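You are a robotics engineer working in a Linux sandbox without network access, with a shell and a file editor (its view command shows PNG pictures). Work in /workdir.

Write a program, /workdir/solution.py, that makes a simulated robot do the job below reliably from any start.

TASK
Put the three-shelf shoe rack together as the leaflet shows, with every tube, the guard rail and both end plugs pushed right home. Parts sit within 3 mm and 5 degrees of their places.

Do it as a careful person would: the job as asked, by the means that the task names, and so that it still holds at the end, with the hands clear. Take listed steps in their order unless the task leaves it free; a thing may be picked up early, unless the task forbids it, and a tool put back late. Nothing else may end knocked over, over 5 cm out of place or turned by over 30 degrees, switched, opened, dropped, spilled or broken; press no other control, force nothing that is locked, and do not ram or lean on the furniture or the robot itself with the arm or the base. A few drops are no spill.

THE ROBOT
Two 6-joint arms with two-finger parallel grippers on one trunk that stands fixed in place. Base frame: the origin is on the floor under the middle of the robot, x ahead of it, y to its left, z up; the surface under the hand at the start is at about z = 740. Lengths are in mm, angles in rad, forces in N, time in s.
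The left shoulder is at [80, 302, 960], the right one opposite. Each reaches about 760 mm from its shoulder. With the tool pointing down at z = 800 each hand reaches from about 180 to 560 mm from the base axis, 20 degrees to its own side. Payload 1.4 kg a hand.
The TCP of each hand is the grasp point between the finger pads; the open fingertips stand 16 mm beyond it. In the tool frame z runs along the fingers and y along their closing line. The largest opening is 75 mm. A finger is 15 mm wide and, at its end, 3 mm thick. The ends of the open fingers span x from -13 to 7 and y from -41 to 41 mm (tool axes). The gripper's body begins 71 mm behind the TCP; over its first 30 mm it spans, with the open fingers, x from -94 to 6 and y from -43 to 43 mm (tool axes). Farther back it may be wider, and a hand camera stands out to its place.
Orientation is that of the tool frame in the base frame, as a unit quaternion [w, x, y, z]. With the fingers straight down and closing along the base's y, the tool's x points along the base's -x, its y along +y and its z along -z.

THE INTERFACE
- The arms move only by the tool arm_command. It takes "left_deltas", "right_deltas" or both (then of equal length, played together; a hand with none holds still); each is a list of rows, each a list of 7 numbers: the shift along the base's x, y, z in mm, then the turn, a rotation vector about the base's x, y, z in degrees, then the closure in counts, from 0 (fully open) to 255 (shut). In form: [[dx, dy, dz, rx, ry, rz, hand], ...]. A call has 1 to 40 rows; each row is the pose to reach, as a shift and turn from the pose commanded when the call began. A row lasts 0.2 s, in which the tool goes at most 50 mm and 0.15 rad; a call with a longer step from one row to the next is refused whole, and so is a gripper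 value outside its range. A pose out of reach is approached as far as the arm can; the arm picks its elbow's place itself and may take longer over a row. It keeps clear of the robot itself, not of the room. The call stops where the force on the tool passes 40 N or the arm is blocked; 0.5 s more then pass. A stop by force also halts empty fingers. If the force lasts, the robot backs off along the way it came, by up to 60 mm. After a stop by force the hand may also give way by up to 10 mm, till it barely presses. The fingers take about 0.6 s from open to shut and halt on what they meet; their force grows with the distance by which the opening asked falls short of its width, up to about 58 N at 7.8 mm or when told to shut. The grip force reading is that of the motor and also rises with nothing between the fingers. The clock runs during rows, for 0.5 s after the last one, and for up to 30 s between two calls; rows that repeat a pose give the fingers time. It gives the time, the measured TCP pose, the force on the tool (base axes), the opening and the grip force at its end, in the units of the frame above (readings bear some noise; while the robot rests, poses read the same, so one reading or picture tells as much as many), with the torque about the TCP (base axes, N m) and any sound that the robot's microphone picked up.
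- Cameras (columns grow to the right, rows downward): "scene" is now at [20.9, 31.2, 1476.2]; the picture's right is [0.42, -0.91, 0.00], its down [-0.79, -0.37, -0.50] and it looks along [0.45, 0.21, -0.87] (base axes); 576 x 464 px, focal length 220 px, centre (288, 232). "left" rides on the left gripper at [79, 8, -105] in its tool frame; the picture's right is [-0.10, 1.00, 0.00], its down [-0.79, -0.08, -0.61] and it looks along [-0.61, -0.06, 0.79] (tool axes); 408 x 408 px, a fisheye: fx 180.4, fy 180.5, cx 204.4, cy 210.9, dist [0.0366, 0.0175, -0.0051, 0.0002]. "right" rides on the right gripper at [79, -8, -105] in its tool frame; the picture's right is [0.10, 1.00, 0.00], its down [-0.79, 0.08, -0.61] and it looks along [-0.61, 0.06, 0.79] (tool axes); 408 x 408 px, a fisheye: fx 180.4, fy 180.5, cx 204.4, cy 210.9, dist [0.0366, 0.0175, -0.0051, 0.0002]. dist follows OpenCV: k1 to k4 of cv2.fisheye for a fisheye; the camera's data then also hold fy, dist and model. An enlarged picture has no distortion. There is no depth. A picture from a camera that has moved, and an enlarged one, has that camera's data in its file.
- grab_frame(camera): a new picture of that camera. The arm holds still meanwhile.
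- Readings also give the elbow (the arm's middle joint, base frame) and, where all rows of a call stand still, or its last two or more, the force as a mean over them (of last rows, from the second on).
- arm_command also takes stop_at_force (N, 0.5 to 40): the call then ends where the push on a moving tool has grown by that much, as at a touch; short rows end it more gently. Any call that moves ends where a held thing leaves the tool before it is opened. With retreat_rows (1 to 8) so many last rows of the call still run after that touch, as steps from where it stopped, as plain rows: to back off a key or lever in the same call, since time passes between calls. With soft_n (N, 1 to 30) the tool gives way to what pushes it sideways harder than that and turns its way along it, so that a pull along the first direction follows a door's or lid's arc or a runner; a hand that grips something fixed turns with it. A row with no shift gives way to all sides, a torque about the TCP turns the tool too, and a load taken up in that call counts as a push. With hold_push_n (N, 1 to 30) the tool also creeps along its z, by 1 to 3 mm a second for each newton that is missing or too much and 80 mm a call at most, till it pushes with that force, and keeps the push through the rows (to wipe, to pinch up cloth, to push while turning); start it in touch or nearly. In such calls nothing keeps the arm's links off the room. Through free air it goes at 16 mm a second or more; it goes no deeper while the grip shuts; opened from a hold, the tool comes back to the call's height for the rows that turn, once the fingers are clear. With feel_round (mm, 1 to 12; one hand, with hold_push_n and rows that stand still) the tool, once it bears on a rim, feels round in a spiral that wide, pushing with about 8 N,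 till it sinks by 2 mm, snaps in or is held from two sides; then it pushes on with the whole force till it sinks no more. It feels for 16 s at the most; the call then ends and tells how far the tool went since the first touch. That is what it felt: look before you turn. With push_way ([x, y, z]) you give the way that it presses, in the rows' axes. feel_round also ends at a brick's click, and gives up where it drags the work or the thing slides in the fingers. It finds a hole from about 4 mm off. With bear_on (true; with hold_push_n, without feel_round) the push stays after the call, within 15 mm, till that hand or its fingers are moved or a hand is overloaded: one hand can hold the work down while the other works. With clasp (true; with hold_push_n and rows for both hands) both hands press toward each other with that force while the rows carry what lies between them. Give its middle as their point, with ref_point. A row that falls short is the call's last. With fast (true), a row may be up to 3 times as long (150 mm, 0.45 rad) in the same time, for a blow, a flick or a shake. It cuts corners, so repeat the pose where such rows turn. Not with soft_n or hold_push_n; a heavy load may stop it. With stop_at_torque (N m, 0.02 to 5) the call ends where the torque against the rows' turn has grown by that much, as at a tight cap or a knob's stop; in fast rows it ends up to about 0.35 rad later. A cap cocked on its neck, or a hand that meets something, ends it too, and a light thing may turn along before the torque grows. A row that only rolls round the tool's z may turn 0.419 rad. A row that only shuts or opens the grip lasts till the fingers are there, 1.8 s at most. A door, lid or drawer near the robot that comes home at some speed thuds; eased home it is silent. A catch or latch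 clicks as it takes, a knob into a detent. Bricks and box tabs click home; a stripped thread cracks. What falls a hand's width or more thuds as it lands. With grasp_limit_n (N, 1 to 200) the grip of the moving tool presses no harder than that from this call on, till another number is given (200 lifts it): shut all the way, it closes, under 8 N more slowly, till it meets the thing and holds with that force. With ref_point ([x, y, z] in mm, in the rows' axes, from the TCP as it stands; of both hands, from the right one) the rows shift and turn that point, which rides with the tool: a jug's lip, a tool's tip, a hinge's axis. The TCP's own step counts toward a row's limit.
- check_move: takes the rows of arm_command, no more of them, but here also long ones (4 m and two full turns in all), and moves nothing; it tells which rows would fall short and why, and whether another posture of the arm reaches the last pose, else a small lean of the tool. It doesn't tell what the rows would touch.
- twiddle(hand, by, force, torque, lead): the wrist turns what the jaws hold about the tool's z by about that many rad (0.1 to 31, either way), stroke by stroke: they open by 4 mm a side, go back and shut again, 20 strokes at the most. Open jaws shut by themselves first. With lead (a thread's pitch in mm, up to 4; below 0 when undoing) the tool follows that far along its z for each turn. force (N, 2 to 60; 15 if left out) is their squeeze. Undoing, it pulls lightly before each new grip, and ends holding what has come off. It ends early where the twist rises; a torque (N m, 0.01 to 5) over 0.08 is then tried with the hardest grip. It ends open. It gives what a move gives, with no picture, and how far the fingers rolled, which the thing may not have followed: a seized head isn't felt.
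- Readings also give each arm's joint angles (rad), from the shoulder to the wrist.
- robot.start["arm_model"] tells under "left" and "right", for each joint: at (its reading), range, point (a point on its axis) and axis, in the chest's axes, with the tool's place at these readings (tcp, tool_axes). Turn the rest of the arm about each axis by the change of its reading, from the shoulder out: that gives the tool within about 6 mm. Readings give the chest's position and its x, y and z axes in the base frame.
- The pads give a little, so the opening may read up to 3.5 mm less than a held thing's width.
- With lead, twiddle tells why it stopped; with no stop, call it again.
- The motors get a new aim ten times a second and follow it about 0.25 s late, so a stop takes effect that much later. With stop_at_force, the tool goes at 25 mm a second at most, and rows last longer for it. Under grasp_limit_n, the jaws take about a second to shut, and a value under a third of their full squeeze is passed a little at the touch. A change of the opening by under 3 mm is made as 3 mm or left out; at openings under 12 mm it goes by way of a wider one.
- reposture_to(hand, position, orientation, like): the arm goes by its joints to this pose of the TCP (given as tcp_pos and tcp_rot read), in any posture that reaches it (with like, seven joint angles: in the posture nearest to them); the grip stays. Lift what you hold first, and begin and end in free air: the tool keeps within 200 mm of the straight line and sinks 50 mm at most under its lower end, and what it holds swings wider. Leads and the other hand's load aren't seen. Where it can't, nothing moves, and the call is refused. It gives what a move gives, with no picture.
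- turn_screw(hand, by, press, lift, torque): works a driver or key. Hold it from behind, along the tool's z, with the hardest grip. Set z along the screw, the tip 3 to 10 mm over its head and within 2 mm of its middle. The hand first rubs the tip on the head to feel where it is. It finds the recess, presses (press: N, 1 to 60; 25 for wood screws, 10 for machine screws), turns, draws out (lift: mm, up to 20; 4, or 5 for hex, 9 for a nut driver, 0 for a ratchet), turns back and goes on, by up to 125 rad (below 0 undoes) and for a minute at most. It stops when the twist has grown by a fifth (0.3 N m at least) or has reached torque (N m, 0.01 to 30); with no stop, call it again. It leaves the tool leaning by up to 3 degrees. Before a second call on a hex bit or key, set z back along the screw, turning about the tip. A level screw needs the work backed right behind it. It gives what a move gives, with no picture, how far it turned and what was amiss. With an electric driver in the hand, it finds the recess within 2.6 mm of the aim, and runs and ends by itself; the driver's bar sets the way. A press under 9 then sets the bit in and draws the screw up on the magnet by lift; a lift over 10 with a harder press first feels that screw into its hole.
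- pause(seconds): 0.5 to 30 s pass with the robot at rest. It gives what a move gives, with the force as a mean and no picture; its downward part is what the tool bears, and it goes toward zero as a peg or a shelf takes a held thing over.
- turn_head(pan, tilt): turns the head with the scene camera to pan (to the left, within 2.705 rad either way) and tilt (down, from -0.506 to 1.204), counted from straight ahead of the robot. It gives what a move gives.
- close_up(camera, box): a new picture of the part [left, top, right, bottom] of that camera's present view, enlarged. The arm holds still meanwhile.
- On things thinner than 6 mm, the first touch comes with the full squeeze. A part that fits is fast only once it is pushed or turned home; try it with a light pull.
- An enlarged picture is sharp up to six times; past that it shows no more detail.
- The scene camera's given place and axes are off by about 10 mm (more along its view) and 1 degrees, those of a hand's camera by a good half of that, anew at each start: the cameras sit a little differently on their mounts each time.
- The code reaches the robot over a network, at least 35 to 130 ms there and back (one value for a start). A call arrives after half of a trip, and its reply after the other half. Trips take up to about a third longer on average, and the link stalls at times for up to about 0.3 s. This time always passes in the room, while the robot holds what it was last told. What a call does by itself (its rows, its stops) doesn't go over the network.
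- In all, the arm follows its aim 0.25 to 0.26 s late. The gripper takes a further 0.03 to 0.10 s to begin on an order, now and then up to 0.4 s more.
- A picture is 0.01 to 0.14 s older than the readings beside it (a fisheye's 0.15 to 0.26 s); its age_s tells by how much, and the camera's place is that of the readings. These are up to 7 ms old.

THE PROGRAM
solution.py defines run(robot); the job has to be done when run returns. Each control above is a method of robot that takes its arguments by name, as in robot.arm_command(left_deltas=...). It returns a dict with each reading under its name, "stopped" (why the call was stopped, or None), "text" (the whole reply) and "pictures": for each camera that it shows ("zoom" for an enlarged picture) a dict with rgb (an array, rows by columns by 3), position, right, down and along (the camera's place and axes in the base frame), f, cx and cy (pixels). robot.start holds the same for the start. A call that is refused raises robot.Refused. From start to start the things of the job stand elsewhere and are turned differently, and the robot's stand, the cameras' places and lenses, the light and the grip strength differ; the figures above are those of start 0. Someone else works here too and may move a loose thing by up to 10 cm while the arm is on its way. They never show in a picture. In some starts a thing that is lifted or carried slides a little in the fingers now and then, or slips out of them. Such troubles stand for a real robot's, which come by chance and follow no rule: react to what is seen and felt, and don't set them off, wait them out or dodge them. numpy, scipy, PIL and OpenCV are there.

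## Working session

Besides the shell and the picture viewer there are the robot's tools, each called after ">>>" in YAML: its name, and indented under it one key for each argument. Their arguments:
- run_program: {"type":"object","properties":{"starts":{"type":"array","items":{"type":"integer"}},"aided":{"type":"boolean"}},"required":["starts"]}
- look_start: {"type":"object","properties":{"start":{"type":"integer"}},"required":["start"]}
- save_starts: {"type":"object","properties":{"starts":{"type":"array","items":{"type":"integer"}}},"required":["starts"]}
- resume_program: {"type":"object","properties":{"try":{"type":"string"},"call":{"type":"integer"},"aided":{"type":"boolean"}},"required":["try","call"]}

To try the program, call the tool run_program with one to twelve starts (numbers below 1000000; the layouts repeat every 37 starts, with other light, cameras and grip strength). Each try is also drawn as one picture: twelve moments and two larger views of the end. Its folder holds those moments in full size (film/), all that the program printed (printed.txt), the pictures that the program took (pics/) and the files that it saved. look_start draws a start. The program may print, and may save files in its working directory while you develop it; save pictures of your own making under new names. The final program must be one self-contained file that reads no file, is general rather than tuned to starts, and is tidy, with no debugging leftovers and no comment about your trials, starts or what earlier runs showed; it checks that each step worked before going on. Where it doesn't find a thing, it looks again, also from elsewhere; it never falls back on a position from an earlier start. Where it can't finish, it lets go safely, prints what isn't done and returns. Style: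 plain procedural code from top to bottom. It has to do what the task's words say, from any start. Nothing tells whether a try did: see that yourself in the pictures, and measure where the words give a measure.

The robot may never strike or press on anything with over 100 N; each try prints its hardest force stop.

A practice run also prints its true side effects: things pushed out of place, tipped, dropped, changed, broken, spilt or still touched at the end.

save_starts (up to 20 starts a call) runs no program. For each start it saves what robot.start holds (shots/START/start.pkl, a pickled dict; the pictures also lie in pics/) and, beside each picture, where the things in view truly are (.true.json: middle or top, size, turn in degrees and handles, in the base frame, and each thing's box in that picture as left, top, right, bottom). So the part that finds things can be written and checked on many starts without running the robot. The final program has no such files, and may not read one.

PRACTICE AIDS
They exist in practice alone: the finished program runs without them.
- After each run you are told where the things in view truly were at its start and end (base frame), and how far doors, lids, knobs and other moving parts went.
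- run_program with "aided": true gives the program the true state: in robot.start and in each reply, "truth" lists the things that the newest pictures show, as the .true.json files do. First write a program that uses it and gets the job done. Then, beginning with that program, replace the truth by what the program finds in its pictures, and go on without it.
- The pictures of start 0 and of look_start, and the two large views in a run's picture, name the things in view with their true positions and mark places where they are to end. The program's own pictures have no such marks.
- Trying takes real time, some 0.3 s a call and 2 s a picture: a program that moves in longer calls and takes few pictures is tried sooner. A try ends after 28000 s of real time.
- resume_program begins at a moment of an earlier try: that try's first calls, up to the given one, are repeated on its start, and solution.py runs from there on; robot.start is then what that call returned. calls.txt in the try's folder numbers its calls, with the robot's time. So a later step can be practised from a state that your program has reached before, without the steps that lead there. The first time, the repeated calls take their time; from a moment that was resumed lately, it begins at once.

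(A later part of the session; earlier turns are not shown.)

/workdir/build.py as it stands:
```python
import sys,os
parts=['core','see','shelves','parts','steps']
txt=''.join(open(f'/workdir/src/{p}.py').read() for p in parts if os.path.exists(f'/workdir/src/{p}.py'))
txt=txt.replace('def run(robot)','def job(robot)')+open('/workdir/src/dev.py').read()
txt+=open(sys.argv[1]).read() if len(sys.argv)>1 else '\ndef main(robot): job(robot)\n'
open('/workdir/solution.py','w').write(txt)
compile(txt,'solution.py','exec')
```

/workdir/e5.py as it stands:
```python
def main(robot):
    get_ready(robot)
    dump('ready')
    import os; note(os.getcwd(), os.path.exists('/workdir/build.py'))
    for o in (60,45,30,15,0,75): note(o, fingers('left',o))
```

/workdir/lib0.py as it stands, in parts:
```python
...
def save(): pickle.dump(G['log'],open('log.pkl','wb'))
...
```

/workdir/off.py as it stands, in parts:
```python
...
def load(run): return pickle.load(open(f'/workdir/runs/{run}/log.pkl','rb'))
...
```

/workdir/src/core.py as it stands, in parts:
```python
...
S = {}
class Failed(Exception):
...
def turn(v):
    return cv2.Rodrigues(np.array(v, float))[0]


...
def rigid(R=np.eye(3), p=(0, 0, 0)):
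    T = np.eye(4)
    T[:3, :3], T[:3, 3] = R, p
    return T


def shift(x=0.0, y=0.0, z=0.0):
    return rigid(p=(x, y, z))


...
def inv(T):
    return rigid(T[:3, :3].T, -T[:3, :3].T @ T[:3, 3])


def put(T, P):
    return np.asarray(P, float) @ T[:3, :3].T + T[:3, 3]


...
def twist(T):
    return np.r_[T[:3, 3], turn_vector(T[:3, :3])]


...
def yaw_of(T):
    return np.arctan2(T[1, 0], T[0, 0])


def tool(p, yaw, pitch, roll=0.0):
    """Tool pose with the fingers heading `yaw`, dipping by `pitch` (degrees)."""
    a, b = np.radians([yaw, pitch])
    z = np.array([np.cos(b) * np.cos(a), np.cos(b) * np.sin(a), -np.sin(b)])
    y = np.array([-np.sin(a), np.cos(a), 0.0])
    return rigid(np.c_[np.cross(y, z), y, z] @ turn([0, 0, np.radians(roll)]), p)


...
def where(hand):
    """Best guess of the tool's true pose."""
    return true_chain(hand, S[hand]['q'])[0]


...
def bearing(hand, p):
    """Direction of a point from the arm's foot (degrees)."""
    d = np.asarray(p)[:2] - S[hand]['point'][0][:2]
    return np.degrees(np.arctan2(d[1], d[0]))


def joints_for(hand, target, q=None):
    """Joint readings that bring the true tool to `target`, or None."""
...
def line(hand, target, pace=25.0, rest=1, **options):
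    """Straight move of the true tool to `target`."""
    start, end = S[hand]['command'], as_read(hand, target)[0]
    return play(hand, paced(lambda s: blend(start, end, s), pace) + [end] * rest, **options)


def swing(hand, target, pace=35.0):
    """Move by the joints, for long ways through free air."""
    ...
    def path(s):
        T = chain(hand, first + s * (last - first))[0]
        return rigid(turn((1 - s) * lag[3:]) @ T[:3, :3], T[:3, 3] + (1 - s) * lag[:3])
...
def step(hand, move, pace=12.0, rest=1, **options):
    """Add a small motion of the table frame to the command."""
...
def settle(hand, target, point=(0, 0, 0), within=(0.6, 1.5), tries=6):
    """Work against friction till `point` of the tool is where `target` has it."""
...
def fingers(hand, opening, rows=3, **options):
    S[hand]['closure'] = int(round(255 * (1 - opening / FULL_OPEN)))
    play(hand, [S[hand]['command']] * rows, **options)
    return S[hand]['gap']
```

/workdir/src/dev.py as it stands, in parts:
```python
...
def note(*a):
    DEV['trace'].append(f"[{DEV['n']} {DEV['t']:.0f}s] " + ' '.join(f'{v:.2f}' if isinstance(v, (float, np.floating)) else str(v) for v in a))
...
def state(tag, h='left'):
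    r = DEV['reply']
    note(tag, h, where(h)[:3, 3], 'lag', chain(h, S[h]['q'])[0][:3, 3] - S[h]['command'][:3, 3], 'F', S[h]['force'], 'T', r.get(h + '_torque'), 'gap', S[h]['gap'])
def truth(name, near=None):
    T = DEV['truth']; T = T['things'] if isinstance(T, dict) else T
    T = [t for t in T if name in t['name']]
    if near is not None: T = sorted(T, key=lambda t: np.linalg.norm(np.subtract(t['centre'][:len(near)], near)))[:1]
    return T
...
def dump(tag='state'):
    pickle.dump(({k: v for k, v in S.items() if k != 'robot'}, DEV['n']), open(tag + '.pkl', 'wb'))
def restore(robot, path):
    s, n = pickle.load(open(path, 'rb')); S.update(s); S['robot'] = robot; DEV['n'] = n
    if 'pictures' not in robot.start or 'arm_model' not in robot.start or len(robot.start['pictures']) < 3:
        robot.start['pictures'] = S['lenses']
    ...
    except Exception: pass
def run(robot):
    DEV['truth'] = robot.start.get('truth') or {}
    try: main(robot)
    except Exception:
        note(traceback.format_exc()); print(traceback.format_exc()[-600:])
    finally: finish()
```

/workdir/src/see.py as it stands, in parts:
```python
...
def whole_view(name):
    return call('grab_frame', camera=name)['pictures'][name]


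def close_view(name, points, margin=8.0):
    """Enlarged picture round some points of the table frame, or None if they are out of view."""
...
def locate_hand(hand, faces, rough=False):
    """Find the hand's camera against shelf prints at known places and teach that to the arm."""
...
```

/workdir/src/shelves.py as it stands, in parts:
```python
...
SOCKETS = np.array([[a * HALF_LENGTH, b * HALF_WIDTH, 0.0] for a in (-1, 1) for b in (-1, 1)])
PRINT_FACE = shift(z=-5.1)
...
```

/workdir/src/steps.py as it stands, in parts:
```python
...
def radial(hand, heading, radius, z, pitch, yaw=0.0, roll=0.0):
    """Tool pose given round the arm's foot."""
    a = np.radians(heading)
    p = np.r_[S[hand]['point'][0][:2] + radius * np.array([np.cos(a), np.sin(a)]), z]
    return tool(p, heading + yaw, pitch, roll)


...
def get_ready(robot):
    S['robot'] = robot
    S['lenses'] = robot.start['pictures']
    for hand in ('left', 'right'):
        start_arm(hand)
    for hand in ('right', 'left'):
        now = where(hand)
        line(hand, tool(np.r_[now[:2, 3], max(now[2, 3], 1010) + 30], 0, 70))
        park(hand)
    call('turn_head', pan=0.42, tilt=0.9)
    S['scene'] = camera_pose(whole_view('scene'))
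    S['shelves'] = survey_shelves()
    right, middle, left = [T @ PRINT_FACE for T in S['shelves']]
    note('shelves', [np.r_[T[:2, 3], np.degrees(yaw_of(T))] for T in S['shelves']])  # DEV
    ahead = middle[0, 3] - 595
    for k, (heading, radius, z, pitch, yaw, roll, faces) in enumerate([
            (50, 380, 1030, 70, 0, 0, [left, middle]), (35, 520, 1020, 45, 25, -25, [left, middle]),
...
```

View /workdir/start0/pics/000_scene.png

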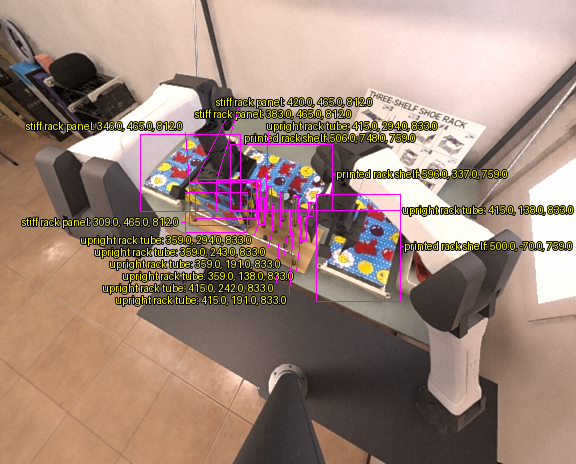

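```bash
cd /workdir && ls runs runs/008* && cat runs/008*/trace.txt && cat off.py mont.py && python3 - <<'E'
import pickle
s=pickle.load(open('shots/0/start.pkl','rb'))
for k,v in s.items():
    if k not in('pictures','text'): print(k,v)
E
cat shots/0/pics/000_scene.true.json | head -c 2500
```

```text
runs:
002_start1
003_start0
004_start1
005_start1
006_start1
006_start7
006_start8
007_start1
008_start1

runs/008_start1:
end.pkl
film
film.png
log.pkl
pics
printed.txt
solution.py
trace.txt
[0 0s] Traceback (most recent call last):
  File "solution.py", line 786, in run
    try: main(robot)
         ~~~~^^^^^^^
  File "solution.py", line 791, in main
    get_ready(robot)
    ~~~~~~~~~^^^^^^^
  File "solution.py", line 715, in get_ready
    line(hand, tool(np.r_[now[:2, 3], max(now[2, 3], 1010) + 30], 0, 70))
    ~~~~^^^^^^^^^^^^^^^^^^^^^^^^^^^^^^^^^^^^^^^^^^^^^^^^^^^^^^^^^^^^^^^^^
  File "solution.py", line 265, in line
    start, end = S[hand]['command'], as_read(hand, target)[0]
                                     ~~~~~~~^^^^^^^^^^^^^^
  File "solution.py", line 219, in as_read
    raise Failed(f'the {hand} hand cannot reach {np.round(target[:3, 3])}')
<run_path>.Failed: the right hand cannot reach [ 270.   46. 1040.]

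exec(open('/workdir/lib0.py').read())
from PIL import Image
from scipy.optimize import least_squares
G['model']=pickle.load(open('/workdir/shots/0/start.pkl','rb'))['arm_model']
def load(run): return pickle.load(open(f'/workdir/runs/{run}/log.pkl','rb'))
def pic(e): return list(e[1]['pictures'].values())[0]
def sample(c,P,img=None):
    sh=P.shape[:-1]; u=project(c,P.reshape(-1,3)).reshape(*sh,2).astype(np.float32)-0.5
    return cv2.remap(c['rgb'] if img is None else img,u[...,0],u[...,1],cv2.INTER_CUBIC)
def plane(o,a,b,na,nb,s):
    i,j=np.meshgrid((np.arange(na)-(na-1)/2)*s,(np.arange(nb)-(nb-1)/2)*s)
    return np.array(o,float)+i[...,None]*np.array(a)+j[...,None]*np.array(b)
def tile(ims,cols,out='/workdir/tmp/a.png'):
    h=max(i.shape[0] for i in ims);w=max(i.shape[1] for i in ims)
    M=np.zeros((h*((len(ims)+cols-1)//cols),w*cols,3),np.uint8)
    for k,i in enumerate(ims):
        if i.ndim==2: i=np.dstack([i]*3)
        M[k//cols*h:k//cols*h+i.shape[0],k%cols*w:k%cols*w+i.shape[1]]=np.clip(i,0,255)
    Image.fromarray(M).save(out)
import sys
from PIL import Image, ImageDraw
def mont(out,files,cols=2,scale=1.0):
    ims=[Image.open(f).convert('RGB') for f in files]
    ims=[i.resize((int(i.width*scale),int(i.height*scale)),Image.LANCZOS) for i in ims]
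    w=max(i.width for i in ims);h=max(i.height for i in ims)
    rows=(len(ims)+cols-1)//cols
    M=Image.new('RGB',(w*cols,h*rows))
    d=ImageDraw.Draw(M)
    for k,i in enumerate(ims):
        M.paste(i,((k%cols)*w,(k//cols)*h)); d.text(((k%cols)*w+3,(k//cols)*h+3),files[k].split('/')[-1],fill=(0,255,0))
    M.save(out)
if __name__=='__main__':
    mont(sys.argv[1],sys.argv[4:],int(sys.argv[2]),float(sys.argv[3]))
stopped None
t 0.0
left_tcp_pos [264.2, 330.2, 1015.5]
left_tcp_rot [-0.004, 0.004, 1.0, -0.004]
left_contact_force [0.0, 0.0, 0.2]
left_torque [-0.01, 0.0, 0.02]
left_finger_gap 74.9
left_grip_force 0.2
left_joint angles [-0.126, -0.07, 0.0, 1.752, 1.466, 1.564, -0.133]
left_elbow [62.0, 299.9, 1222.8]
right_tcp_pos [269.1, 46.5, 977.4]
right_tcp_rot [0.002, -0.002, 1.0, -0.001]
right_contact_force [-0.2, -0.1, -0.8]
right_torque [0.01, 0.01, 0.01]
right_finger_gap 74.9
right_grip_force 0.0
right_joint angles [0.942, 0.66, 0.0, 0.956, 1.525, 1.574, 0.937]
right_elbow [167.1, -153.0, 1169.0]
chest position [-0.1, 0.2, 960.0]
chest axes [[1.0, -0.0004, 0.0], [0.0004, 1.0, 0.0], [0.0, 0.0, 1.0]]
head pan, tilt [0.436, 1.051]
arm_model {'left': {'at': [-0.12531, -0.06912, 0.0, 1.75231, 1.46695, 1.56329, -0.13334], 'range': [[-2.58309, 3.01942], [-1.53589, 2.05949], [0.0, 0.0], [0.03491, 3.05433], [-1.53589, 1.53589], [0.03491, 3.10669], [-2.05949, 2.05949]], 'point': [[60.0, 300.0, -40.9], [79.8, 302.5, 0.0], [79.8, 302.5, 0.0], [61.8, 300.2, 263.4], [310.0, 331.5, 295.5], [348.5, 336.3, 221.2], [309.1, 331.1, 186.2]], 'axis': [[0.0, 0.0, -1.0], [-0.125, 0.9922, 0.0], [0.0, 0.0, 0.0], [-0.125, 0.9922, 0.0], [-0.125, 0.9922, 0.0], [0.9921, 0.125, -0.0086], [0.0076, 0.0085, 0.9999]], 'slides': [False, False, False, False, False, False, False], 'tcp': [264.1, 330.4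, 55.5], 'tool_axes': [[-0.9999, 0.0081, 0.0075], [0.008, 0.9999, -0.0085], [-0.0076, -0.0085, -0.9999]]}, 'right': {'at': [0.94195, 0.65939, 0.0, 0.95609, 1.52507, 1.57429, 0.93759], 'range': [[-2.58309, 3.01942], [-1.53589, 2.05949], [0.0, 0.0], [0.03491, 3.05433], [-1.53589, 1.53589], [0.03491, 3.10669], [-2.05949, 2.05949]], 'point': [[60.0, -300.0, -40.9], [71.7, -283.8, 0.0], [71.7, -283.8, 0.0], [166.9, -153.0, 208.6], [312.4, 47.1, 257.6], [335.7, 79.1, 183.6], [312.6, 47.1, 148.3]], 'axis': [[0.0, 0.0, 1.0], [-0.8087, 0.5882, 0.0], [0.0, 0.0, 0.0], [-0.8087, 0.5882, 0.0], [-0.8087, 0.5882, 0.0], [-0.5882, -0.8087, -0.0008], [0.0033, -0.0014, -1.0]], 'slides': [False, False, False, False, False, False, False], 'tcp': [269.0, 46.7, 17.2], 'tool_axes': [[-1.0, -0.0044, -0.0033], [-0.0043, 1.0, -0.0014], [0.0033, -0.0014, -1.0]]}}
{"time_s": 0.0, "things": [{"name": "printed rack shelf", "centre": [596.0, 337.0, 759.0], "size": [440.0, 244.0, 38.0], "yaw": -91.0, "tilt": 0, "foot_top_z": [740.0, 778.0], "box": [230, 144, 332, 210]}, {"name": "printed rack shelf", "centre": [506.0, 748.0, 759.0], "size": [440.0, 244.0, 38.0], "yaw": -1.0, "tilt": 0, "foot_top_z": [740.0, 778.0], "box": [140, 134, 240, 211]}, {"name": "printed rack shelf", "centre": [500.0, -70.0, 759.0], "size": [440.0, 244.0, 38.0], "yaw": 0.0, "tilt": 0, "foot_top_z": [740.0, 778.0], "box": [316, 194, 400, 301]}, {"name": "upright rack tube", "centre": [359.0, 294.0, 833.0], "size": [10.0, 10.0, 165.0], "yaw": -90.0, "tilt": 2, "foot_top_z": [751.0, 916.0], "box": [258, 198, 264, 224]}, {"name": "upright rack tube", "centre": [359.0, 243.0, 833.0], "size": [10.0, 10.0, 165.0], "yaw": -90.0, "tilt": 2, "foot_top_z": [751.0, 916.0], "box": [272, 203, 277, 229]}, {"name": "upright rack tube", "centre":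 [359.0, 191.0, 833.0], "size": [10.0, 10.0, 165.0], "yaw": -90.0, "tilt": 2, "foot_top_z": [751.0, 916.0], "box": [287, 209, 290, 235]}, {"name": "upright rack tube", "centre": [359.0, 138.0, 833.0], "size": [10.0, 10.0, 165.0], "yaw": -90.0, "tilt": 2, "foot_top_z": [751.0, 916.0], "box": [300, 215, 306, 240]}, {"name": "upright rack tube", "centre": [415.0, 294.0, 833.0], "size": [10.0, 10.0, 165.0], "yaw": -90.0, "tilt": 2, "foot_top_z": [751.0, 916.0], "box": [266, 186, 271, 213]}, {"name": "upright rack tube", "centre": [415.0, 242.0, 833.0], "size": [10.0, 10.0, 165.0], "yaw": -90.0, "tilt": 2, "foot_top_z": [751.0, 916.0], "box": [280, 191, 283, 218]}, {"name": "upright rack tube", "centre": [415.0, 191.0, 833.0], "size": [10.0, 10.0, 165.0], "yaw": -90.0, "tilt": 2, "foot_top_z": [751.0, 916.0], "box": [293, 196, 298, 223]}, {"name": "upright rack tube", "centre": [415.0, 138.0, 833.0], "size": [10.0, 10.0, 165.0], "yaw": -90.0, "tilt": 2, "foot_top_z": [751.0, 916.0], "box": [308, 202, 313, 216]}, {"name": "stiff rack panel", "centre": [309.0, 465.0, 812.0], "size": [244.0, 16.0, 122.0], "yaw": -90.0, "tilt": 0, "foot_top_z": [751.0, 873.0], "box": [185, 192, 247, 232]}, {"name": "stiff rack panel", "centre": [346.0, 465.0, 812.0], "size": [244.0, 16.0, 122.0], "yaw": -90.0, "tilt": 0, "foot_top_z": [751.0, 873.0], "box": [189, 182, 251, 225]}, {"name": "stiff rack panel", "centre": [383.0, 465.0, 812.0], "size": [244.0, 16.0, 122.0], "yaw": -90.0, "tilt": 0, "foot_top_z": [751.0, 873.0], "box": [195, 179, 256,
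```

```bash
cd /workdir && python3 - <<'E'
import pickle
for k in range(20):
    s=pickle.load(open(f'shots/{k}/start.pkl','rb'))
    print(k,s['left_tcp_pos'],s['right_tcp_pos'],s['head pan, tilt'])
E
python3 - <<'E'
s=open('/workdir/src/steps.py').read()
s=s.replace("""        now = where(hand)
        line(hand, tool(np.r_[now[:2, 3], max(now[2, 3], 1010) + 30], 0, 70))
""","")
open('/workdir/src/steps.py','w').write(s)
E
python3 build.py e5.py
```

```text
0 [264.2, 330.2, 1015.5] [269.1, 46.5, 977.4] [0.436, 1.051]
1 [297.4, 366.2, 979.1] [269.8, 45.4, 977.4] [0.38, 1.035]
2 [298.8, 416.7, 1003.6] [270.0, 40.9, 977.7] [0.511, 1.07]
3 [158.1, 538.6, 1008.5] [271.9, 20.5, 977.8] [0.503, 1.061]
4 [334.6, 350.8, 978.8] [271.8, 18.0, 978.4] [0.492, 1.07]
5 [263.2, 370.4, 979.4] [269.6, 43.2, 977.3] [0.469, 1.044]
6 [158.5, 540.9, 1002.2] [271.1, 27.5, 978.0] [0.422, 1.044]
7 [248.1, 361.2, 1017.1] [273.4, 9.5, 977.8] [0.375, 1.002]
8 [284.5, 357.8, 1009.0] [306.2, -300.5, 1008.9] [0.475, 1.138]
9 [296.1, 343.1, 979.5] [271.7, 23.3, 978.4] [0.419, 1.049]
10 [329.6, 361.3, 979.0] [267.2, 49.9, 976.7] [0.445, 1.033]
11 [242.8, 363.5, 979.2] [272.0, 26.4, 978.8] [0.457, 1.044]
12 [158.8, 542.5, 979.9] [271.2, 29.6, 977.6] [0.353, 0.998]
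13 [158.9, 539.4, 979.0] [267.4, 49.1, 977.0] [0.394, 1.037]
14 [289.4, 363.4, 979.4] [271.6, 26.3, 977.5] [0.417, 1.051]
15 [267.5, 404.0, 979.3] [272.6, 29.9, 977.6] [0.492, 1.063]
16 [286.3, 355.0, 1011.6] [306.7, -301.7, 1011.4] [0.485, 1.094]
17 [298.5, 376.1, 979.4] [271.1, 35.6, 977.5] [0.426, 1.052]
18 [327.1, 410.3, 978.5] [269.9, 43.2, 977.6] [0.534, 1.079]
19 [295.5, 438.2, 979.3] [272.4, 51.4, 976.9] [0.4, 1.042]
```

>>> run_program:
  starts: [1]
  aided: true

```text
start 1: the program ran to its end; ended at 87 s after 64 calls; force stops 0; side effects: none; picture: runs/009_start1/film.png
truly, at the start (base frame, mm): printed rack shelf middle [595.0, 340.0, 759.0], turned -90.0 degrees; printed rack shelf middle [500.0, 750.0, 759.0], turned 0.0 degrees; printed rack shelf middle [500.0, -70.0, 759.0], turned 0.0 degrees; upright rack tube middle [359.0, 294.0, 833.0], turned -90.0 degrees; upright rack tube middle [359.0, 243.0, 833.0], turned -90.0 degrees; upright rack tube middle [359.0, 191.0, 833.0], turned -90.0 degrees; upright rack tube middle [359.0, 138.0, 833.0], turned -90.0 degrees; upright rack tube middle [415.0, 294.0, 833.0], turned -90.0 degrees; upright rack tube middle [415.0, 242.0, 833.0], turned -90.0 degrees; upright rack tube middle [415.0, 191.0, 833.0], turned -90.0 degrees; upright rack tube middle [415.0, 138.0, 833.0], turned -90.0 degrees; stiff rack panel middle [309.0, 465.0, 812.0], turned -90.0 degrees; stiff rack panel middle [346.0, 465.0, 812.0], turned -90.0 degrees; stiff rack panel middle [383.0, 465.0, 812.0], turned -90.0 degrees; stiff rack panel middle [420.0, 465.0, 812.0], turned -90.0 degrees; rack end plug middle [309.0, 260.0, 766.0], turned -90.0 degrees
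truly, at the end (base frame, mm): printed rack shelf middle [595.0, 340.0, 759.0], turned -90.0 degrees; printed rack shelf middle [500.0, 750.0, 759.0], turned 0.0 degrees; printed rack shelf middle [500.0, -70.0, 759.0], turned 0.0 degrees; upright rack tube middle [359.0, 294.0, 833.0], turned -90.0 degrees; upright rack tube middle [359.0, 243.0, 833.0], turned -90.0 degrees; upright rack tube middle [359.0, 191.0, 833.0], turned -90.0 degrees; upright rack tube middle [359.0, 138.0, 833.0], turned -90.0 degrees; upright rack tube middle [415.0, 294.0, 833.0], turned -90.0 degrees; upright rack tube middle [415.0, 242.0, 833.0], turned -90.0 degrees; upright rack tube middle [415.0, 191.0, 833.0], turned -90.0 degrees; upright rack tube middle [415.0, 138.0, 833.0], turned -90.0 degrees; stiff rack panel middle [309.0, 465.0, 812.0], turned -90.0 degrees; stiff rack panel middle [346.0, 465.0, 812.0], turned -90.0 degrees; stiff rack panel middle [383.0, 465.0, 812.0], turned -90.0 degrees; stiff rack panel middle [420.0, 465.0, 812.0], turned -90.0 degrees; bent guard rail middle [271.0, 340.0, 792.0], turned -90.0 degrees
```

```bash
cd /workdir && cat runs/009_start1/trace.txt; ls runs/009_start1/pics | head -80
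```

```text
[7 10s] search 0.90 [501. -53.] 0.00
[7 10s] search 0.88 [593. 363.] -90.00
[7 10s] search 0.83 [493. 779.] 0.00
[8 10s] see_shelf 120 [502.41 -52.15 772.57   0.58  -0.41   0.92]
[9 10s] see_shelf 96 [590.8  359.73 777.74   0.73   0.21 -89.1 ]
[10 10s] see_shelf 103 [489.24 768.26 781.38   0.59  -0.43   0.94]
[10 10s] level [ 0.02 -0.08  0.   -0.1   0.11 -0.13  0.21 -0.02 -0.01 -0.08  0.07 -0.  ]
[11 10s] see_shelf 122 [497.31 -59.85 778.    -0.    -0.     0.92]
[12 10s] see_shelf 103 [585.72 352.03 778.     0.     0.   -89.09]
[13 10s] see_shelf 94 [484.06 760.47 778.     0.    -0.     0.97]
[13 10s] shelves [array([497.31, -59.85,   0.92]), array([585.72, 352.03, -89.08]), array([484.06, 760.47,   0.97])]
[17 16s] locate left 2 210 [ 12.66 -11.96   2.58  -0.11  -0.42  -1.54]
[20 20s] locate left 1 113 [-3.57  3.08  5.42 -0.41  0.5   0.53]
[23 27s] locate left 1 122 [-4.37  1.38 -0.84  0.63  0.29  0.51]
[26 32s] locate left 1 73 [ 2.49  2.48  4.75  0.81 -0.27 -0.24]
[29 35s] locate left 2 147 [-4.66  0.18 -0.17 -0.23  0.19  0.27]
[31 39s] locate left 1 96 [0.93 0.63 0.72 0.44 0.19 0.03]
[34 42s] locate left 2 176 [-0.86  0.11 -0.52 -0.16 -0.01  0.02]
[37 46s] locate left 2 184 [ 0.75 -1.05 -0.94 -0.13 -0.15  0.06]
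[42 54s] locate right 2 231 [ 0.9   1.95  4.07  0.78  2.48 -2.68]
[46 59s] locate right 2 148 [-0.74 -2.58 -0.93  0.2   0.37  0.16]
[50 65s] locate right 2 216 [-0.63  1.3   2.64 -0.18 -0.63 -0.71]
[54 70s] locate right 2 207 [0.71 0.35 1.49 0.1  0.15 0.53]
[57 74s] locate right 2 202 [-0.51  0.2  -0.09 -0.06  0.11 -0.02]
[58 79s] left off [-0.51  1.09 -0.9   0.77 -0.52 -0.31] mount [-4.78 -6.64  4.48] [1.19 0.93 0.81] [ 0.14 -0.23 -0.03] [0.11 0.31 0.39] foot [-9.04  3.61 -4.42] [ 0.05 -1.2   0.65]
[58 79s] right off [ 0.33  0.72  0.35  1.18 -0.26 -2.7 ] mount [ 1.76 -1.6   2.03] [1.29 1.22 1.22] [-0.57  0.18 -0.09] [0.11 0.32 0.39] foot [7.08 3.78 1.  ] [-0.05 -0.85  0.33]
[58 79s] /workdir/runs/009_start1 True
[59 80s] 60 60.10
[60 82s] 45 44.90
[61 83s] 30 30.00
[62 84s] 15 14.90
[63 86s] 0 0.00
[64 87s] 75 75.00
000_left.json
000_left.png
000_right.json
000_right.png
000_scene.json
000_scene.png
005_scene.json
005_scene.png
006_scene.json
006_scene.png
007_zoom.json
007_zoom.png
008_zoom.json
008_zoom.png
009_zoom.json
009_zoom.png
010_zoom.json
010_zoom.png
011_zoom.json
011_zoom.png
012_zoom.json
012_zoom.png
013_zoom.json
013_zoom.png
014_zoom.json
014_zoom.png
017_left.json
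017_left.png
018_zoom.json
018_zoom.png
019_zoom.json
019_zoom.png
021_left.json
021_left.png
022_zoom.json
022_zoom.png
025_left.json
025_left.png
026_zoom.json
026_zoom.png
028_left.json
028_left.png
029_zoom.json
029_zoom.png
032_zoom.json
032_zoom.png
033_zoom.json
033_zoom.png
036_zoom.json
036_zoom.png
038_zoom.json
038_zoom.png
039_zoom.json
039_zoom.png
042_zoom.json
042_zoom.png
043_zoom.json
043_zoom.png
047_right.json
047_right.png
048_zoom.json
048_zoom.png
049_zoom.json
049_zoom.png
052_right.json
052_right.png
053_zoom.json
053_zoom.png
054_zoom.json
054_zoom.png
057_right.json
057_right.png
058_zoom.json
058_zoom.png
059_zoom.json
059_zoom.png
061_right.json
061_right.png
062_zoom.json
062_zoom.png
```

View /workdir/runs/009_start1/film.png

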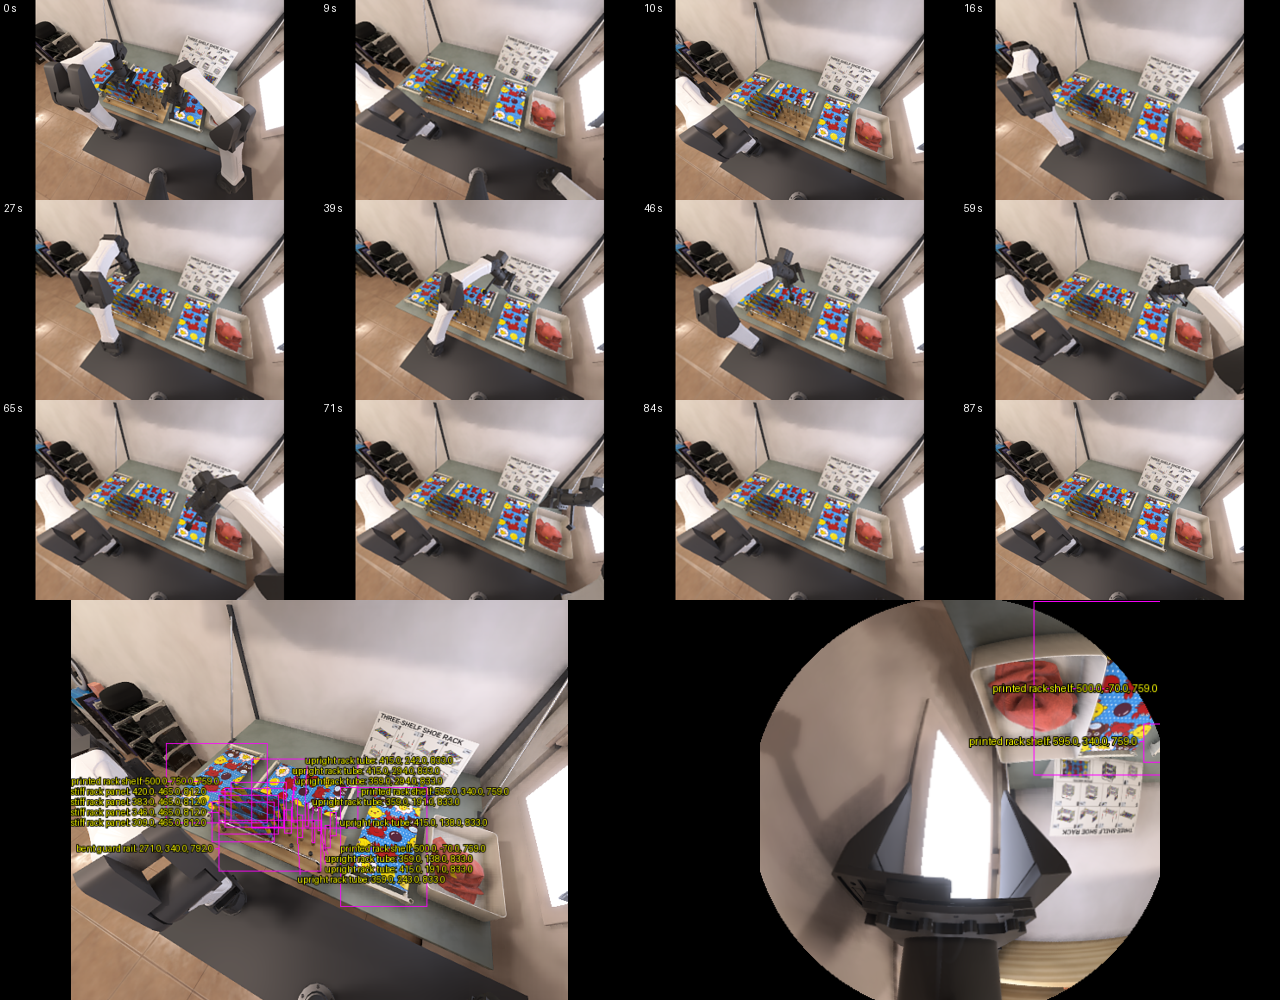

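```bash
cd /workdir && ls runs/009_start1; head -8 runs/009_start1/calls.txt | cut -c1-200; tail -9 runs/009_start1/calls.txt | cut -c1-200
cat > o2.py <<'E'
# offline access to the program's functions
import sys,os,pickle
src=''.join(open(f'/workdir/src/{p}.py').read() for p in ['core','see','shelves','parts','steps'] if os.path.exists(f'/workdir/src/{p}.py'))
exec(src.replace('def run(robot)','def job(robot)')); exec(open('/workdir/src/dev.py').read())
from PIL import Image
def load_state(p): S.update(pickle.load(open('/workdir/runs/'+p,'rb'))[0])
def tile(ims,cols,out='/workdir/tmp/a.png'):
    h=max(i.shape[0] for i in ims);w=max(i.shape[1] for i in ims)
    M=np.zeros((h*((len(ims)+cols-1)//cols),w*cols,3),np.uint8)
    for k,i in enumerate(ims):
        if i.ndim==2: i=np.dstack([i]*3)
        M[k//cols*h:k//cols*h+i.shape[0],k%cols*w:k%cols*w+i.shape[1]]=np.clip(i,0,255)
    Image.fromarray(M).save(out)
E
cat > tmp/r.py <<'E'
exec(open('/workdir/o2.py').read())
load_state('009_start1/ready.pkl')
S['left']['x'][:]=0
print('max radius (elbow>=0.335)')
for z in (900,940,1000,1060,1100,1130,1160,1200):
    row=[]
    for p in (0,10,20,30,40,50,60,70):
        ok=[r for r in range(140,800,5) if joints_for('left',radial('left',0,r,z,p)) is not None]
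        row.append(f'{min(ok)}-{max(ok)}' if ok else '-')
    print(z,row)
E
time python3 tmp/r.py
```

```text
calls.txt
end.pkl
film
film.png
log.pkl
pics
printed.txt
ready.pkl
solution.py
trace.txt
1 4.4 s arm_command
2 8.5 s arm_command
3 9.7 s turn_head
4 9.7 s grab_frame
5 9.8 s grab_frame
6 9.9 s close_up
7 10.0 s close_up
8 10.8 s close_up
56 74.2 s close_up
57 74.3 s close_up
58 79.0 s arm_command
59 80.3 s arm_command
60 81.7 s arm_command
61 83.1 s arm_command
62 84.4 s arm_command
63 85.8 s arm_command
64 87.3 s arm_command
max radius (elbow>=0.335)
900 ['475-775', '340-760', '295-740', '180-710', '140-675', '140-630', '140-585', '140-540']
940 ['350-775', '315-760', '205-735', '160-700', '140-660', '140-615', '140-570', '140-525']
1000 ['295-765', '210-745', '170-715', '140-680', '140-635', '140-590', '140-540', '140-490']
1060 ['210-755', '170-730', '140-695', '140-650', '140-600', '140-550', '140-495', '140-430']
1100 ['180-740', '140-710', '140-670', '140-625', '140-570', '140-515', '140-455', '205-350']
1130 ['145-725', '140-695', '140-650', '140-600', '140-545', '140-485', '180-410', '-']
1160 ['140-710', '140-675', '140-630', '140-575', '140-515', '155-450', '-', '-']
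1200 ['140-690', '140-645', '140-595', '140-530', '140-460', '245-355', '-', '-']
real	1m20.559s
user	1m20.572s
sys	0m0.080s
```

```bash
cd /workdir && cat >> src/dev.py <<'E'
def true_frame():
    """table-from-true, from the three shelves"""
    A = np.array([T[:2, 3] for T in S['shelves']]); B = np.array([truth('shelf', a)[0]['centre'][:2] for a in A])
    a, b = (A - A.mean(0)) @ [1, 1j], (B - B.mean(0)) @ [1, 1j]
    R = turn([0, 0, np.angle((a * b.conj()).sum())])
    S['true'] = rigid(R, np.r_[A.mean(0), 0] - R @ np.r_[B.mean(0), 0])
    note('true frame', twist(S['true']), put(S['true'], np.c_[B, B[:, 0] * 0])[:, :2] - A)
def true_at(name, near):
    near = put(inv(S['true']), np.r_[near, 0][:3])[:len(near)]
    t = truth(name, near)[0]
    return put(S['true'], t['centre']), t
def trt(name, near):
    p, t = true_at(name, near); note('   TRUE', t['name'], p, 'yaw', t['yaw'] + np.degrees(yaw_of(S['true'])), 'tilt', t['tilt'], t['foot_top_z'])
E
cat > e6.py <<'E'
def main(robot):
    restore(robot, '/workdir/runs/009_start1/ready.pkl')
    whole_view('scene'); true_frame()
    R, M, L = S['shelves']; faces = [M @ PRINT_FACE, L @ PRINT_FACE]
    p, t = true_at('tube', [350, 300]); note(p, t)
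    h = 'left'; pitch = 30
    G = tool([p[0], p[1], 898], bearing(h, p), pitch)
    fingers(h, 36)
    swing(h, shift(z=100) @ G @ shift(z=-40)); whole_view(h)
    locate_hand(h, faces)
    line(h, G @ shift(z=-45)); settle(h, G @ shift(z=-45)); whole_view(h); close_view(h, [[p[0], p[1], 916], [p[0], p[1], 880]], 15)
    locate_hand(h, faces)
    line(h, G, 10); note(settle(h, G)); whole_view(h); state('at')
    close_view(h, [[p[0], p[1], 916], [p[0], p[1], 880]], 15)
    note('gap', fingers(h, 0)); state('shut'); whole_view(h)
    close_view(h, [[p[0], p[1], 916], [p[0], p[1], 880]], 15)
    close_view(h, [[p[0], p[1], 790], [p[0], p[1], 750]], 15)
    step(h, shift(z=45), 8); state('up'); whole_view(h); whole_view('scene'); trt('tube', [p[0], p[1], 880])
    line(h, shift(z=180) @ G); state('high')
    tip = put(inv(G), [p[0], p[1], 751]); S['tip'] = tip
    whole_view(h); close_view(h, put(where(h), tip), 20)
    sockets = put(M, SOCKETS); note(sockets)
    s = sockets[np.argmax(sockets[:, 0] - 0.3 * sockets[:, 1])]; S['s'] = s
    P = tool([s[0], s[1], 778 + 147 + 15], bearing(h, s), pitch); S['P'] = P
    swing(h, shift(z=90) @ P); locate_hand(h, faces[:1])
    line(h, P); note(settle(h, P, tip)); state('above'); locate_hand(h, faces[:1]); note(settle(h, P, tip))
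    whole_view(h); close_view(h, [s, s + [0, 0, 25]], 15); close_view('scene', [s, s + [0, 0, 25]], 15); close_view('scene', [s, s + [0, 0, 180]], 15)
    trt('tube', s + [0, 0, 100]); note('tip', put(where(h), tip), s)
    dump('above')
E
python3 build.py e6.py
```

```text
(no output)
```

>>> resume_program:
  try: "009_start1"
  call: 58
  aided: true

```text
start 1: the program ran to its end; ended at 102 s after 28 calls; force stops 0; side effects: rack tube is still touched; picture: runs/010_start1/film.png
truly, at the start (base frame, mm): printed rack shelf middle [595.0, 340.0, 759.0], turned -90.0 degrees; printed rack shelf middle [500.0, 750.0, 759.0], turned 0.0 degrees; printed rack shelf middle [500.0, -70.0, 759.0], turned 0.0 degrees; upright rack tube middle [359.0, 294.0, 833.0], turned -90.0 degrees; upright rack tube middle [359.0, 243.0, 833.0], turned -90.0 degrees; upright rack tube middle [359.0, 191.0, 833.0], turned -90.0 degrees; upright rack tube middle [359.0, 138.0, 833.0], turned -90.0 degrees; upright rack tube middle [415.0, 294.0, 833.0], turned -90.0 degrees; upright rack tube middle [415.0, 242.0, 833.0], turned -90.0 degrees; upright rack tube middle [415.0, 191.0, 833.0], turned -90.0 degrees; upright rack tube middle [415.0, 138.0, 833.0], turned -90.0 degrees; stiff rack panel middle [309.0, 465.0, 812.0], turned -90.0 degrees; stiff rack panel middle [346.0, 465.0, 812.0], turned -90.0 degrees; stiff rack panel middle [383.0, 465.0, 812.0], turned -90.0 degrees; stiff rack panel middle [420.0, 465.0, 812.0], turned -90.0 degrees; rack end plug middle [309.0, 260.0, 766.0], turned -90.0 degrees
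truly, at the end (base frame, mm): printed rack shelf middle [595.0, 340.0, 759.0], turned -90.0 degrees; printed rack shelf middle [500.0, 750.0, 759.0], turned 0.0 degrees; printed rack shelf middle [500.0, -70.0, 759.0], turned 0.0 degrees; upright rack tube middle [360.0, 294.0, 1012.0], turned -90.0 degrees; upright rack tube middle [359.0, 243.0, 833.0], turned -90.0 degrees; upright rack tube middle [359.0, 191.0, 833.0], turned -90.0 degrees; upright rack tube middle [359.0, 138.0, 833.0], turned -90.0 degrees; upright rack tube middle [415.0, 294.0, 833.0], turned -90.0 degrees; upright rack tube middle [415.0, 242.0, 833.0], turned -90.0 degrees; upright rack tube middle [415.0, 191.0, 833.0], turned -90.0 degrees; upright rack tube middle [415.0, 138.0, 833.0], turned -90.0 degrees; stiff rack panel middle [309.0, 465.0, 812.0], turned -90.0 degrees; stiff rack panel middle [346.0, 465.0, 812.0], turned -90.0 degrees; stiff rack panel middle [383.0, 465.0, 812.0], turned -90.0 degrees; stiff rack panel middle [420.0, 465.0, 812.0], turned -90.0 degrees; bent guard rail middle [271.0, 340.0, 792.0], turned -90.0 degrees
Traceback (most recent call last):
  File "solution.py", line 784, in run
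    try: main(robot)
         ~~~~^^^^^^^
  File "solution.py", line 825, in main
    swing(h, shift(z=90) @ P); locate_hand(h, faces[:1])
    ~~~~~^^^^^^^^^^^^^^^^^^^^
  File "solution.py", line 271, in swing
    first, last = S[hand]['q'], as_read(hand, target)[1]
                                ~~~~~~~^^^^^^^^^^^^^^
  File "solution.py", line 219, in as_read
    raise Failed(f'the {hand} hand cannot reach {np.round(target[:3, 3])}')
<run_path>.Failed: the left hand cannot reach [ 703.  142. 1030.]
```

```bash
cd /workdir && cat runs/010_start1/trace.txt | head -30; cd runs/010_start1/pics; ls *.png | tr '\n' ' '; python3 /workdir/mont.py /workdir/tmp/a.png 4 0.8 $(ls *.png | grep -v '^000' | grep -v scene | tail -16)
```

```text
[59 0s] true frame [-3.73  2.32  0.    0.    0.    0.02] [[ 0.03  0.27]
 [-0.03 -0.13]
 [ 0.   -0.15]]
[59 0s] [350.46 302.09 833.  ] {'name': 'upright rack tube', 'centre': [359.0, 294.0, 833.0], 'size': [10.0, 10.0, 165.0], 'yaw': -90.0, 'tilt': 2, 'foot_top_z': [751.0, 916.0]}
[63 85s] locate left 1 55 [-0.5  -1.49 -1.18 -0.46  0.09 -0.02]
[71 90s] locate left 2 44 [-1.03 -1.93 -1.64 -0.31  0.06  0.03]
[74 95s] [ 0.13 -0.43  0.77]
[75 95s] at left [350.33 302.52 897.23] lag [-2.26  1.   -2.38] F [-1.4  0.8 -1.4] T None gap 35.90
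[77 96s] gap 8.80
[77 96s] shut left [350.65 302.45 897.6 ] lag [-1.93  1.36 -2.01] F [-0.6  1.5 -0.4] T [0.04, 0.04, -0.02] gap 8.80
[81 99s] up left [350.36 302.53 941.2 ] lag [-1.66  1.35 -3.68] F [ 1.1  0.  -2.5] T [0.04, -0.06, 0.0] gap 8.80
[83 99s]    TRUE upright rack tube [351.46 302.11 876.  ] yaw -89.07 tilt 2 [794.0, 959.0]
[84 102s] high left [ 349.58  302.72 1076.76] lag [-0.89  0.63 -1.26] F [-1.3 -0.2 -2.1] T [0.0, 0.0, 0.01] gap 8.80
[86 102s] [[468.25 561.58 778.  ]
 [696.42 565.23 778.  ]
 [475.01 138.84 778.  ]
 [703.18 142.49 778.  ]]
[86 102s] Traceback (most recent call last):
  File "solution.py", line 784, in run
    try: main(robot)
         ~~~~^^^^^^^
  File "solution.py", line 825, in main
    swing(h, shift(z=90) @ P); locate_hand(h, faces[:1])
    ~~~~~^^^^^^^^^^^^^^^^^^^^
  File "solution.py", line 271, in swing
    first, last = S[hand]['q'], as_read(hand, target)[1]
                                ~~~~~~~^^^^^^^^^^^^^^
  File "solution.py", line 219, in as_read
    raise Failed(f'the {hand} hand cannot reach {np.round(target[:3, 3])}')
<run_path>.Failed: the left hand cannot reach [ 703.  142. 1030.]
071_scene.png 075_left.png 076_zoom.png 082_left.png 083_zoom.png 084_zoom.png 085_zoom.png 089_left.png 090_zoom.png 093_left.png 094_zoom.png 095_zoom.png 097_left.png 098_scene.png 100_left.png 101_zoom.png 
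```

View /workdir/tmp/a.png

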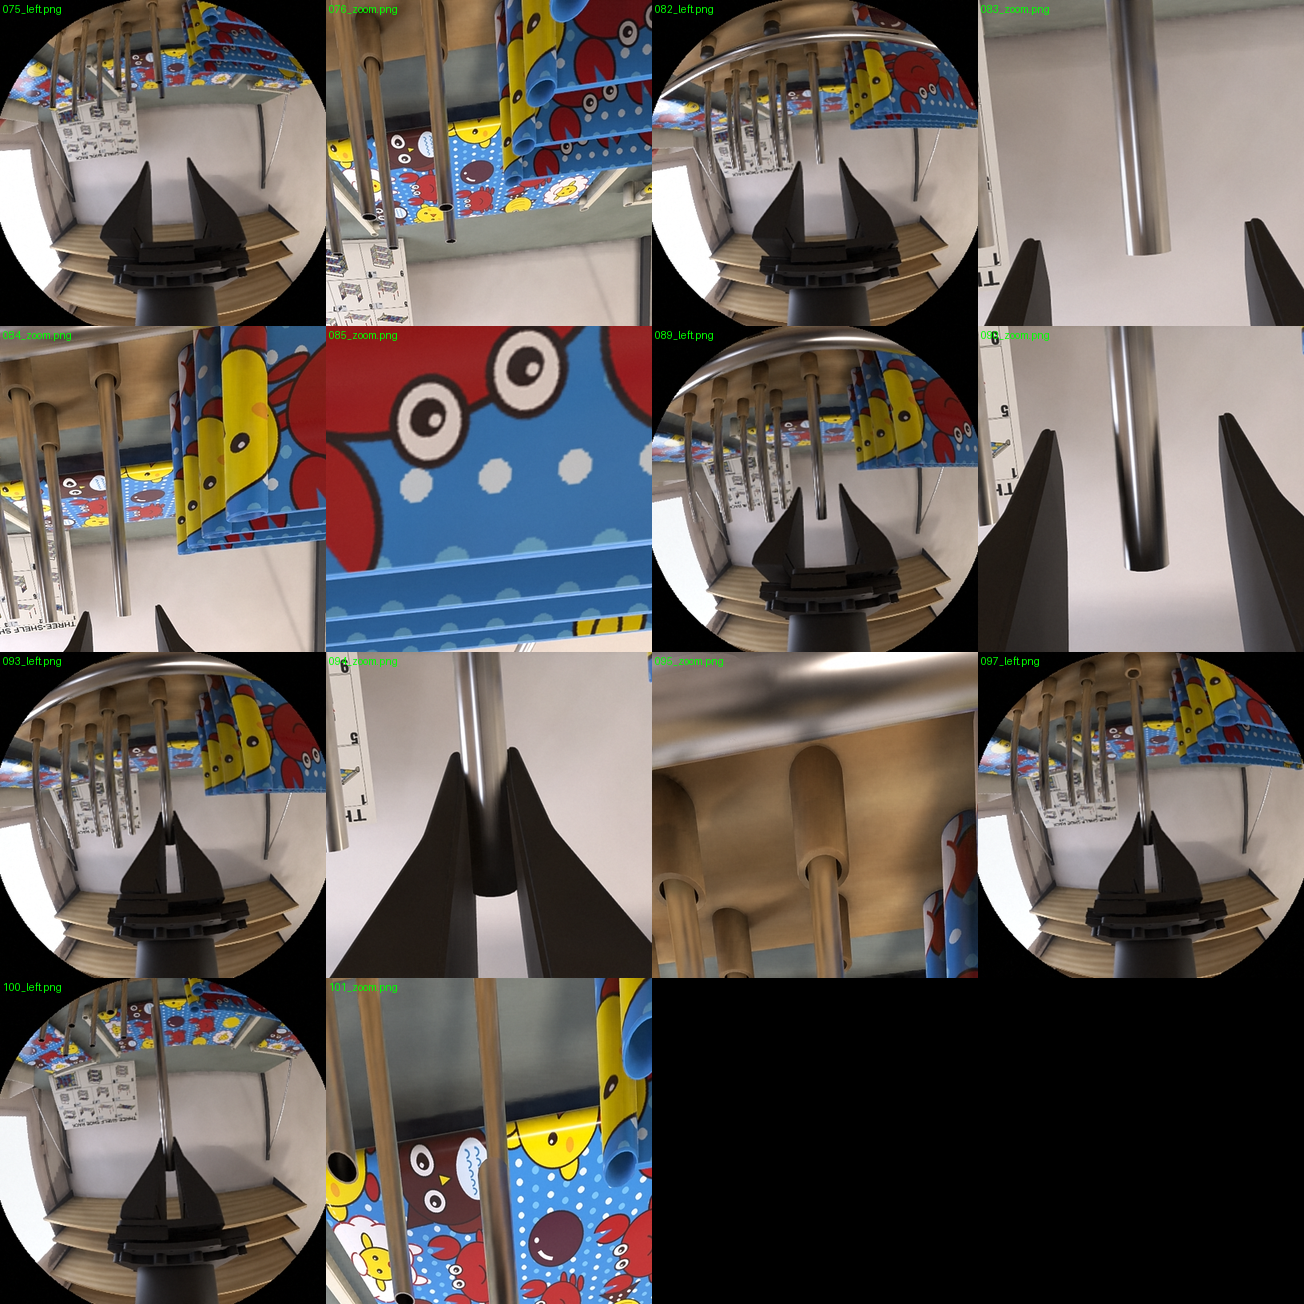

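```bash
cd /workdir && tail -2 runs/010_start1/calls.txt; cat > e7.py <<'E'
def main(robot):
    restore(robot, '/workdir/runs/010_start1/end.pkl')
    R, M, L = S['shelves']; faces = [M @ PRINT_FACE, L @ PRINT_FACE]
    h = 'left'; P = S['P']; s = S['s']; tip = S['tip']
    line(h, tool([540, 220, 1070], bearing(h, [540, 220]), 30))
    line(h, shift(z=30) @ P); locate_hand(h, faces[:1])
    line(h, P); note(settle(h, P, tip)); state('above'); locate_hand(h, faces[:1]); note(settle(h, P, tip))
    whole_view(h); close_view(h, [s, s + [0, 0, 25]], 15); close_view(h, put(where(h), [0, 0, -10]), 25); close_view('scene', [s, s + [0, 0, 25]], 15); close_view('scene', [s, s + [0, 0, 180]], 15)
    trt('tube', s + [0, 0, 100]); note('tip', put(where(h), tip), s)
    swing('right', tool([560, -70, 900], 50, 40)); locate_hand('right', [M @ PRINT_FACE, R @ PRINT_FACE])
    whole_view('right'); close_view('right', [s, s + [0, 0, 25]], 15); close_view('right', [s, s + [0, 0, 180]], 15)
    dump('above')
    for k in range(8):
        step(h, shift(z=-4), 4); state('down'); note('tip', put(where(h), tip) - s)
    close_view('right', [s, s + [0, 0, 25]], 15); close_view(h, [s, s + [0, 0, 25]], 15); whole_view('scene'); trt('tube', s + [0, 0, 100])
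E
python3 build.py e7.py
```

```text
85 102.0 s grab_frame
86 102.1 s close_up
```

>>> resume_program:
  try: "010_start1"
  call: 86
  aided: true

```text
start 1: the program ran to its end; ended at 127 s after 26 calls; force stops 0; side effects: rack tube is still touched; picture: runs/011_start1/film.png
truly, at the start (base frame, mm): printed rack shelf middle [595.0, 340.0, 759.0], turned -90.0 degrees; printed rack shelf middle [500.0, 750.0, 759.0], turned 0.0 degrees; printed rack shelf middle [500.0, -70.0, 759.0], turned 0.0 degrees; upright rack tube middle [359.0, 294.0, 833.0], turned -90.0 degrees; upright rack tube middle [359.0, 243.0, 833.0], turned -90.0 degrees; upright rack tube middle [359.0, 191.0, 833.0], turned -90.0 degrees; upright rack tube middle [359.0, 138.0, 833.0], turned -90.0 degrees; upright rack tube middle [415.0, 294.0, 833.0], turned -90.0 degrees; upright rack tube middle [415.0, 242.0, 833.0], turned -90.0 degrees; upright rack tube middle [415.0, 191.0, 833.0], turned -90.0 degrees; upright rack tube middle [415.0, 138.0, 833.0], turned -90.0 degrees; stiff rack panel middle [309.0, 465.0, 812.0], turned -90.0 degrees; stiff rack panel middle [346.0, 465.0, 812.0], turned -90.0 degrees; stiff rack panel middle [383.0, 465.0, 812.0], turned -90.0 degrees; stiff rack panel middle [420.0, 465.0, 812.0], turned -90.0 degrees; rack end plug middle [309.0, 260.0, 766.0], turned -90.0 degrees
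truly, at the end (base frame, mm): printed rack shelf middle [595.0, 339.0, 759.0], turned -90.0 degrees; printed rack shelf middle [500.0, 750.0, 759.0], turned 0.0 degrees; printed rack shelf middle [500.0, -70.0, 759.0], turned 0.0 degrees; upright rack tube middle [710.0, 127.0, 847.0], turned -104.0 degrees; upright rack tube middle [359.0, 243.0, 833.0], turned -90.0 degrees; upright rack tube middle [359.0, 191.0, 833.0], turned -90.0 degrees; upright rack tube middle [359.0, 138.0, 833.0], turned -90.0 degrees; upright rack tube middle [415.0, 294.0, 833.0], turned -90.0 degrees; upright rack tube middle [415.0, 242.0, 833.0], turned -90.0 degrees; upright rack tube middle [415.0, 191.0, 833.0], turned -90.0 degrees; upright rack tube middle [415.0, 138.0, 833.0], turned -90.0 degrees; stiff rack panel middle [309.0, 465.0, 812.0], turned -90.0 degrees; stiff rack panel middle [346.0, 465.0, 812.0], turned -90.0 degrees; stiff rack panel middle [383.0, 465.0, 812.0], turned -90.0 degrees; stiff rack panel middle [420.0, 465.0, 812.0], turned -90.0 degrees; rack end plug middle [309.0, 260.0, 766.0], turned -90.0 degrees
```

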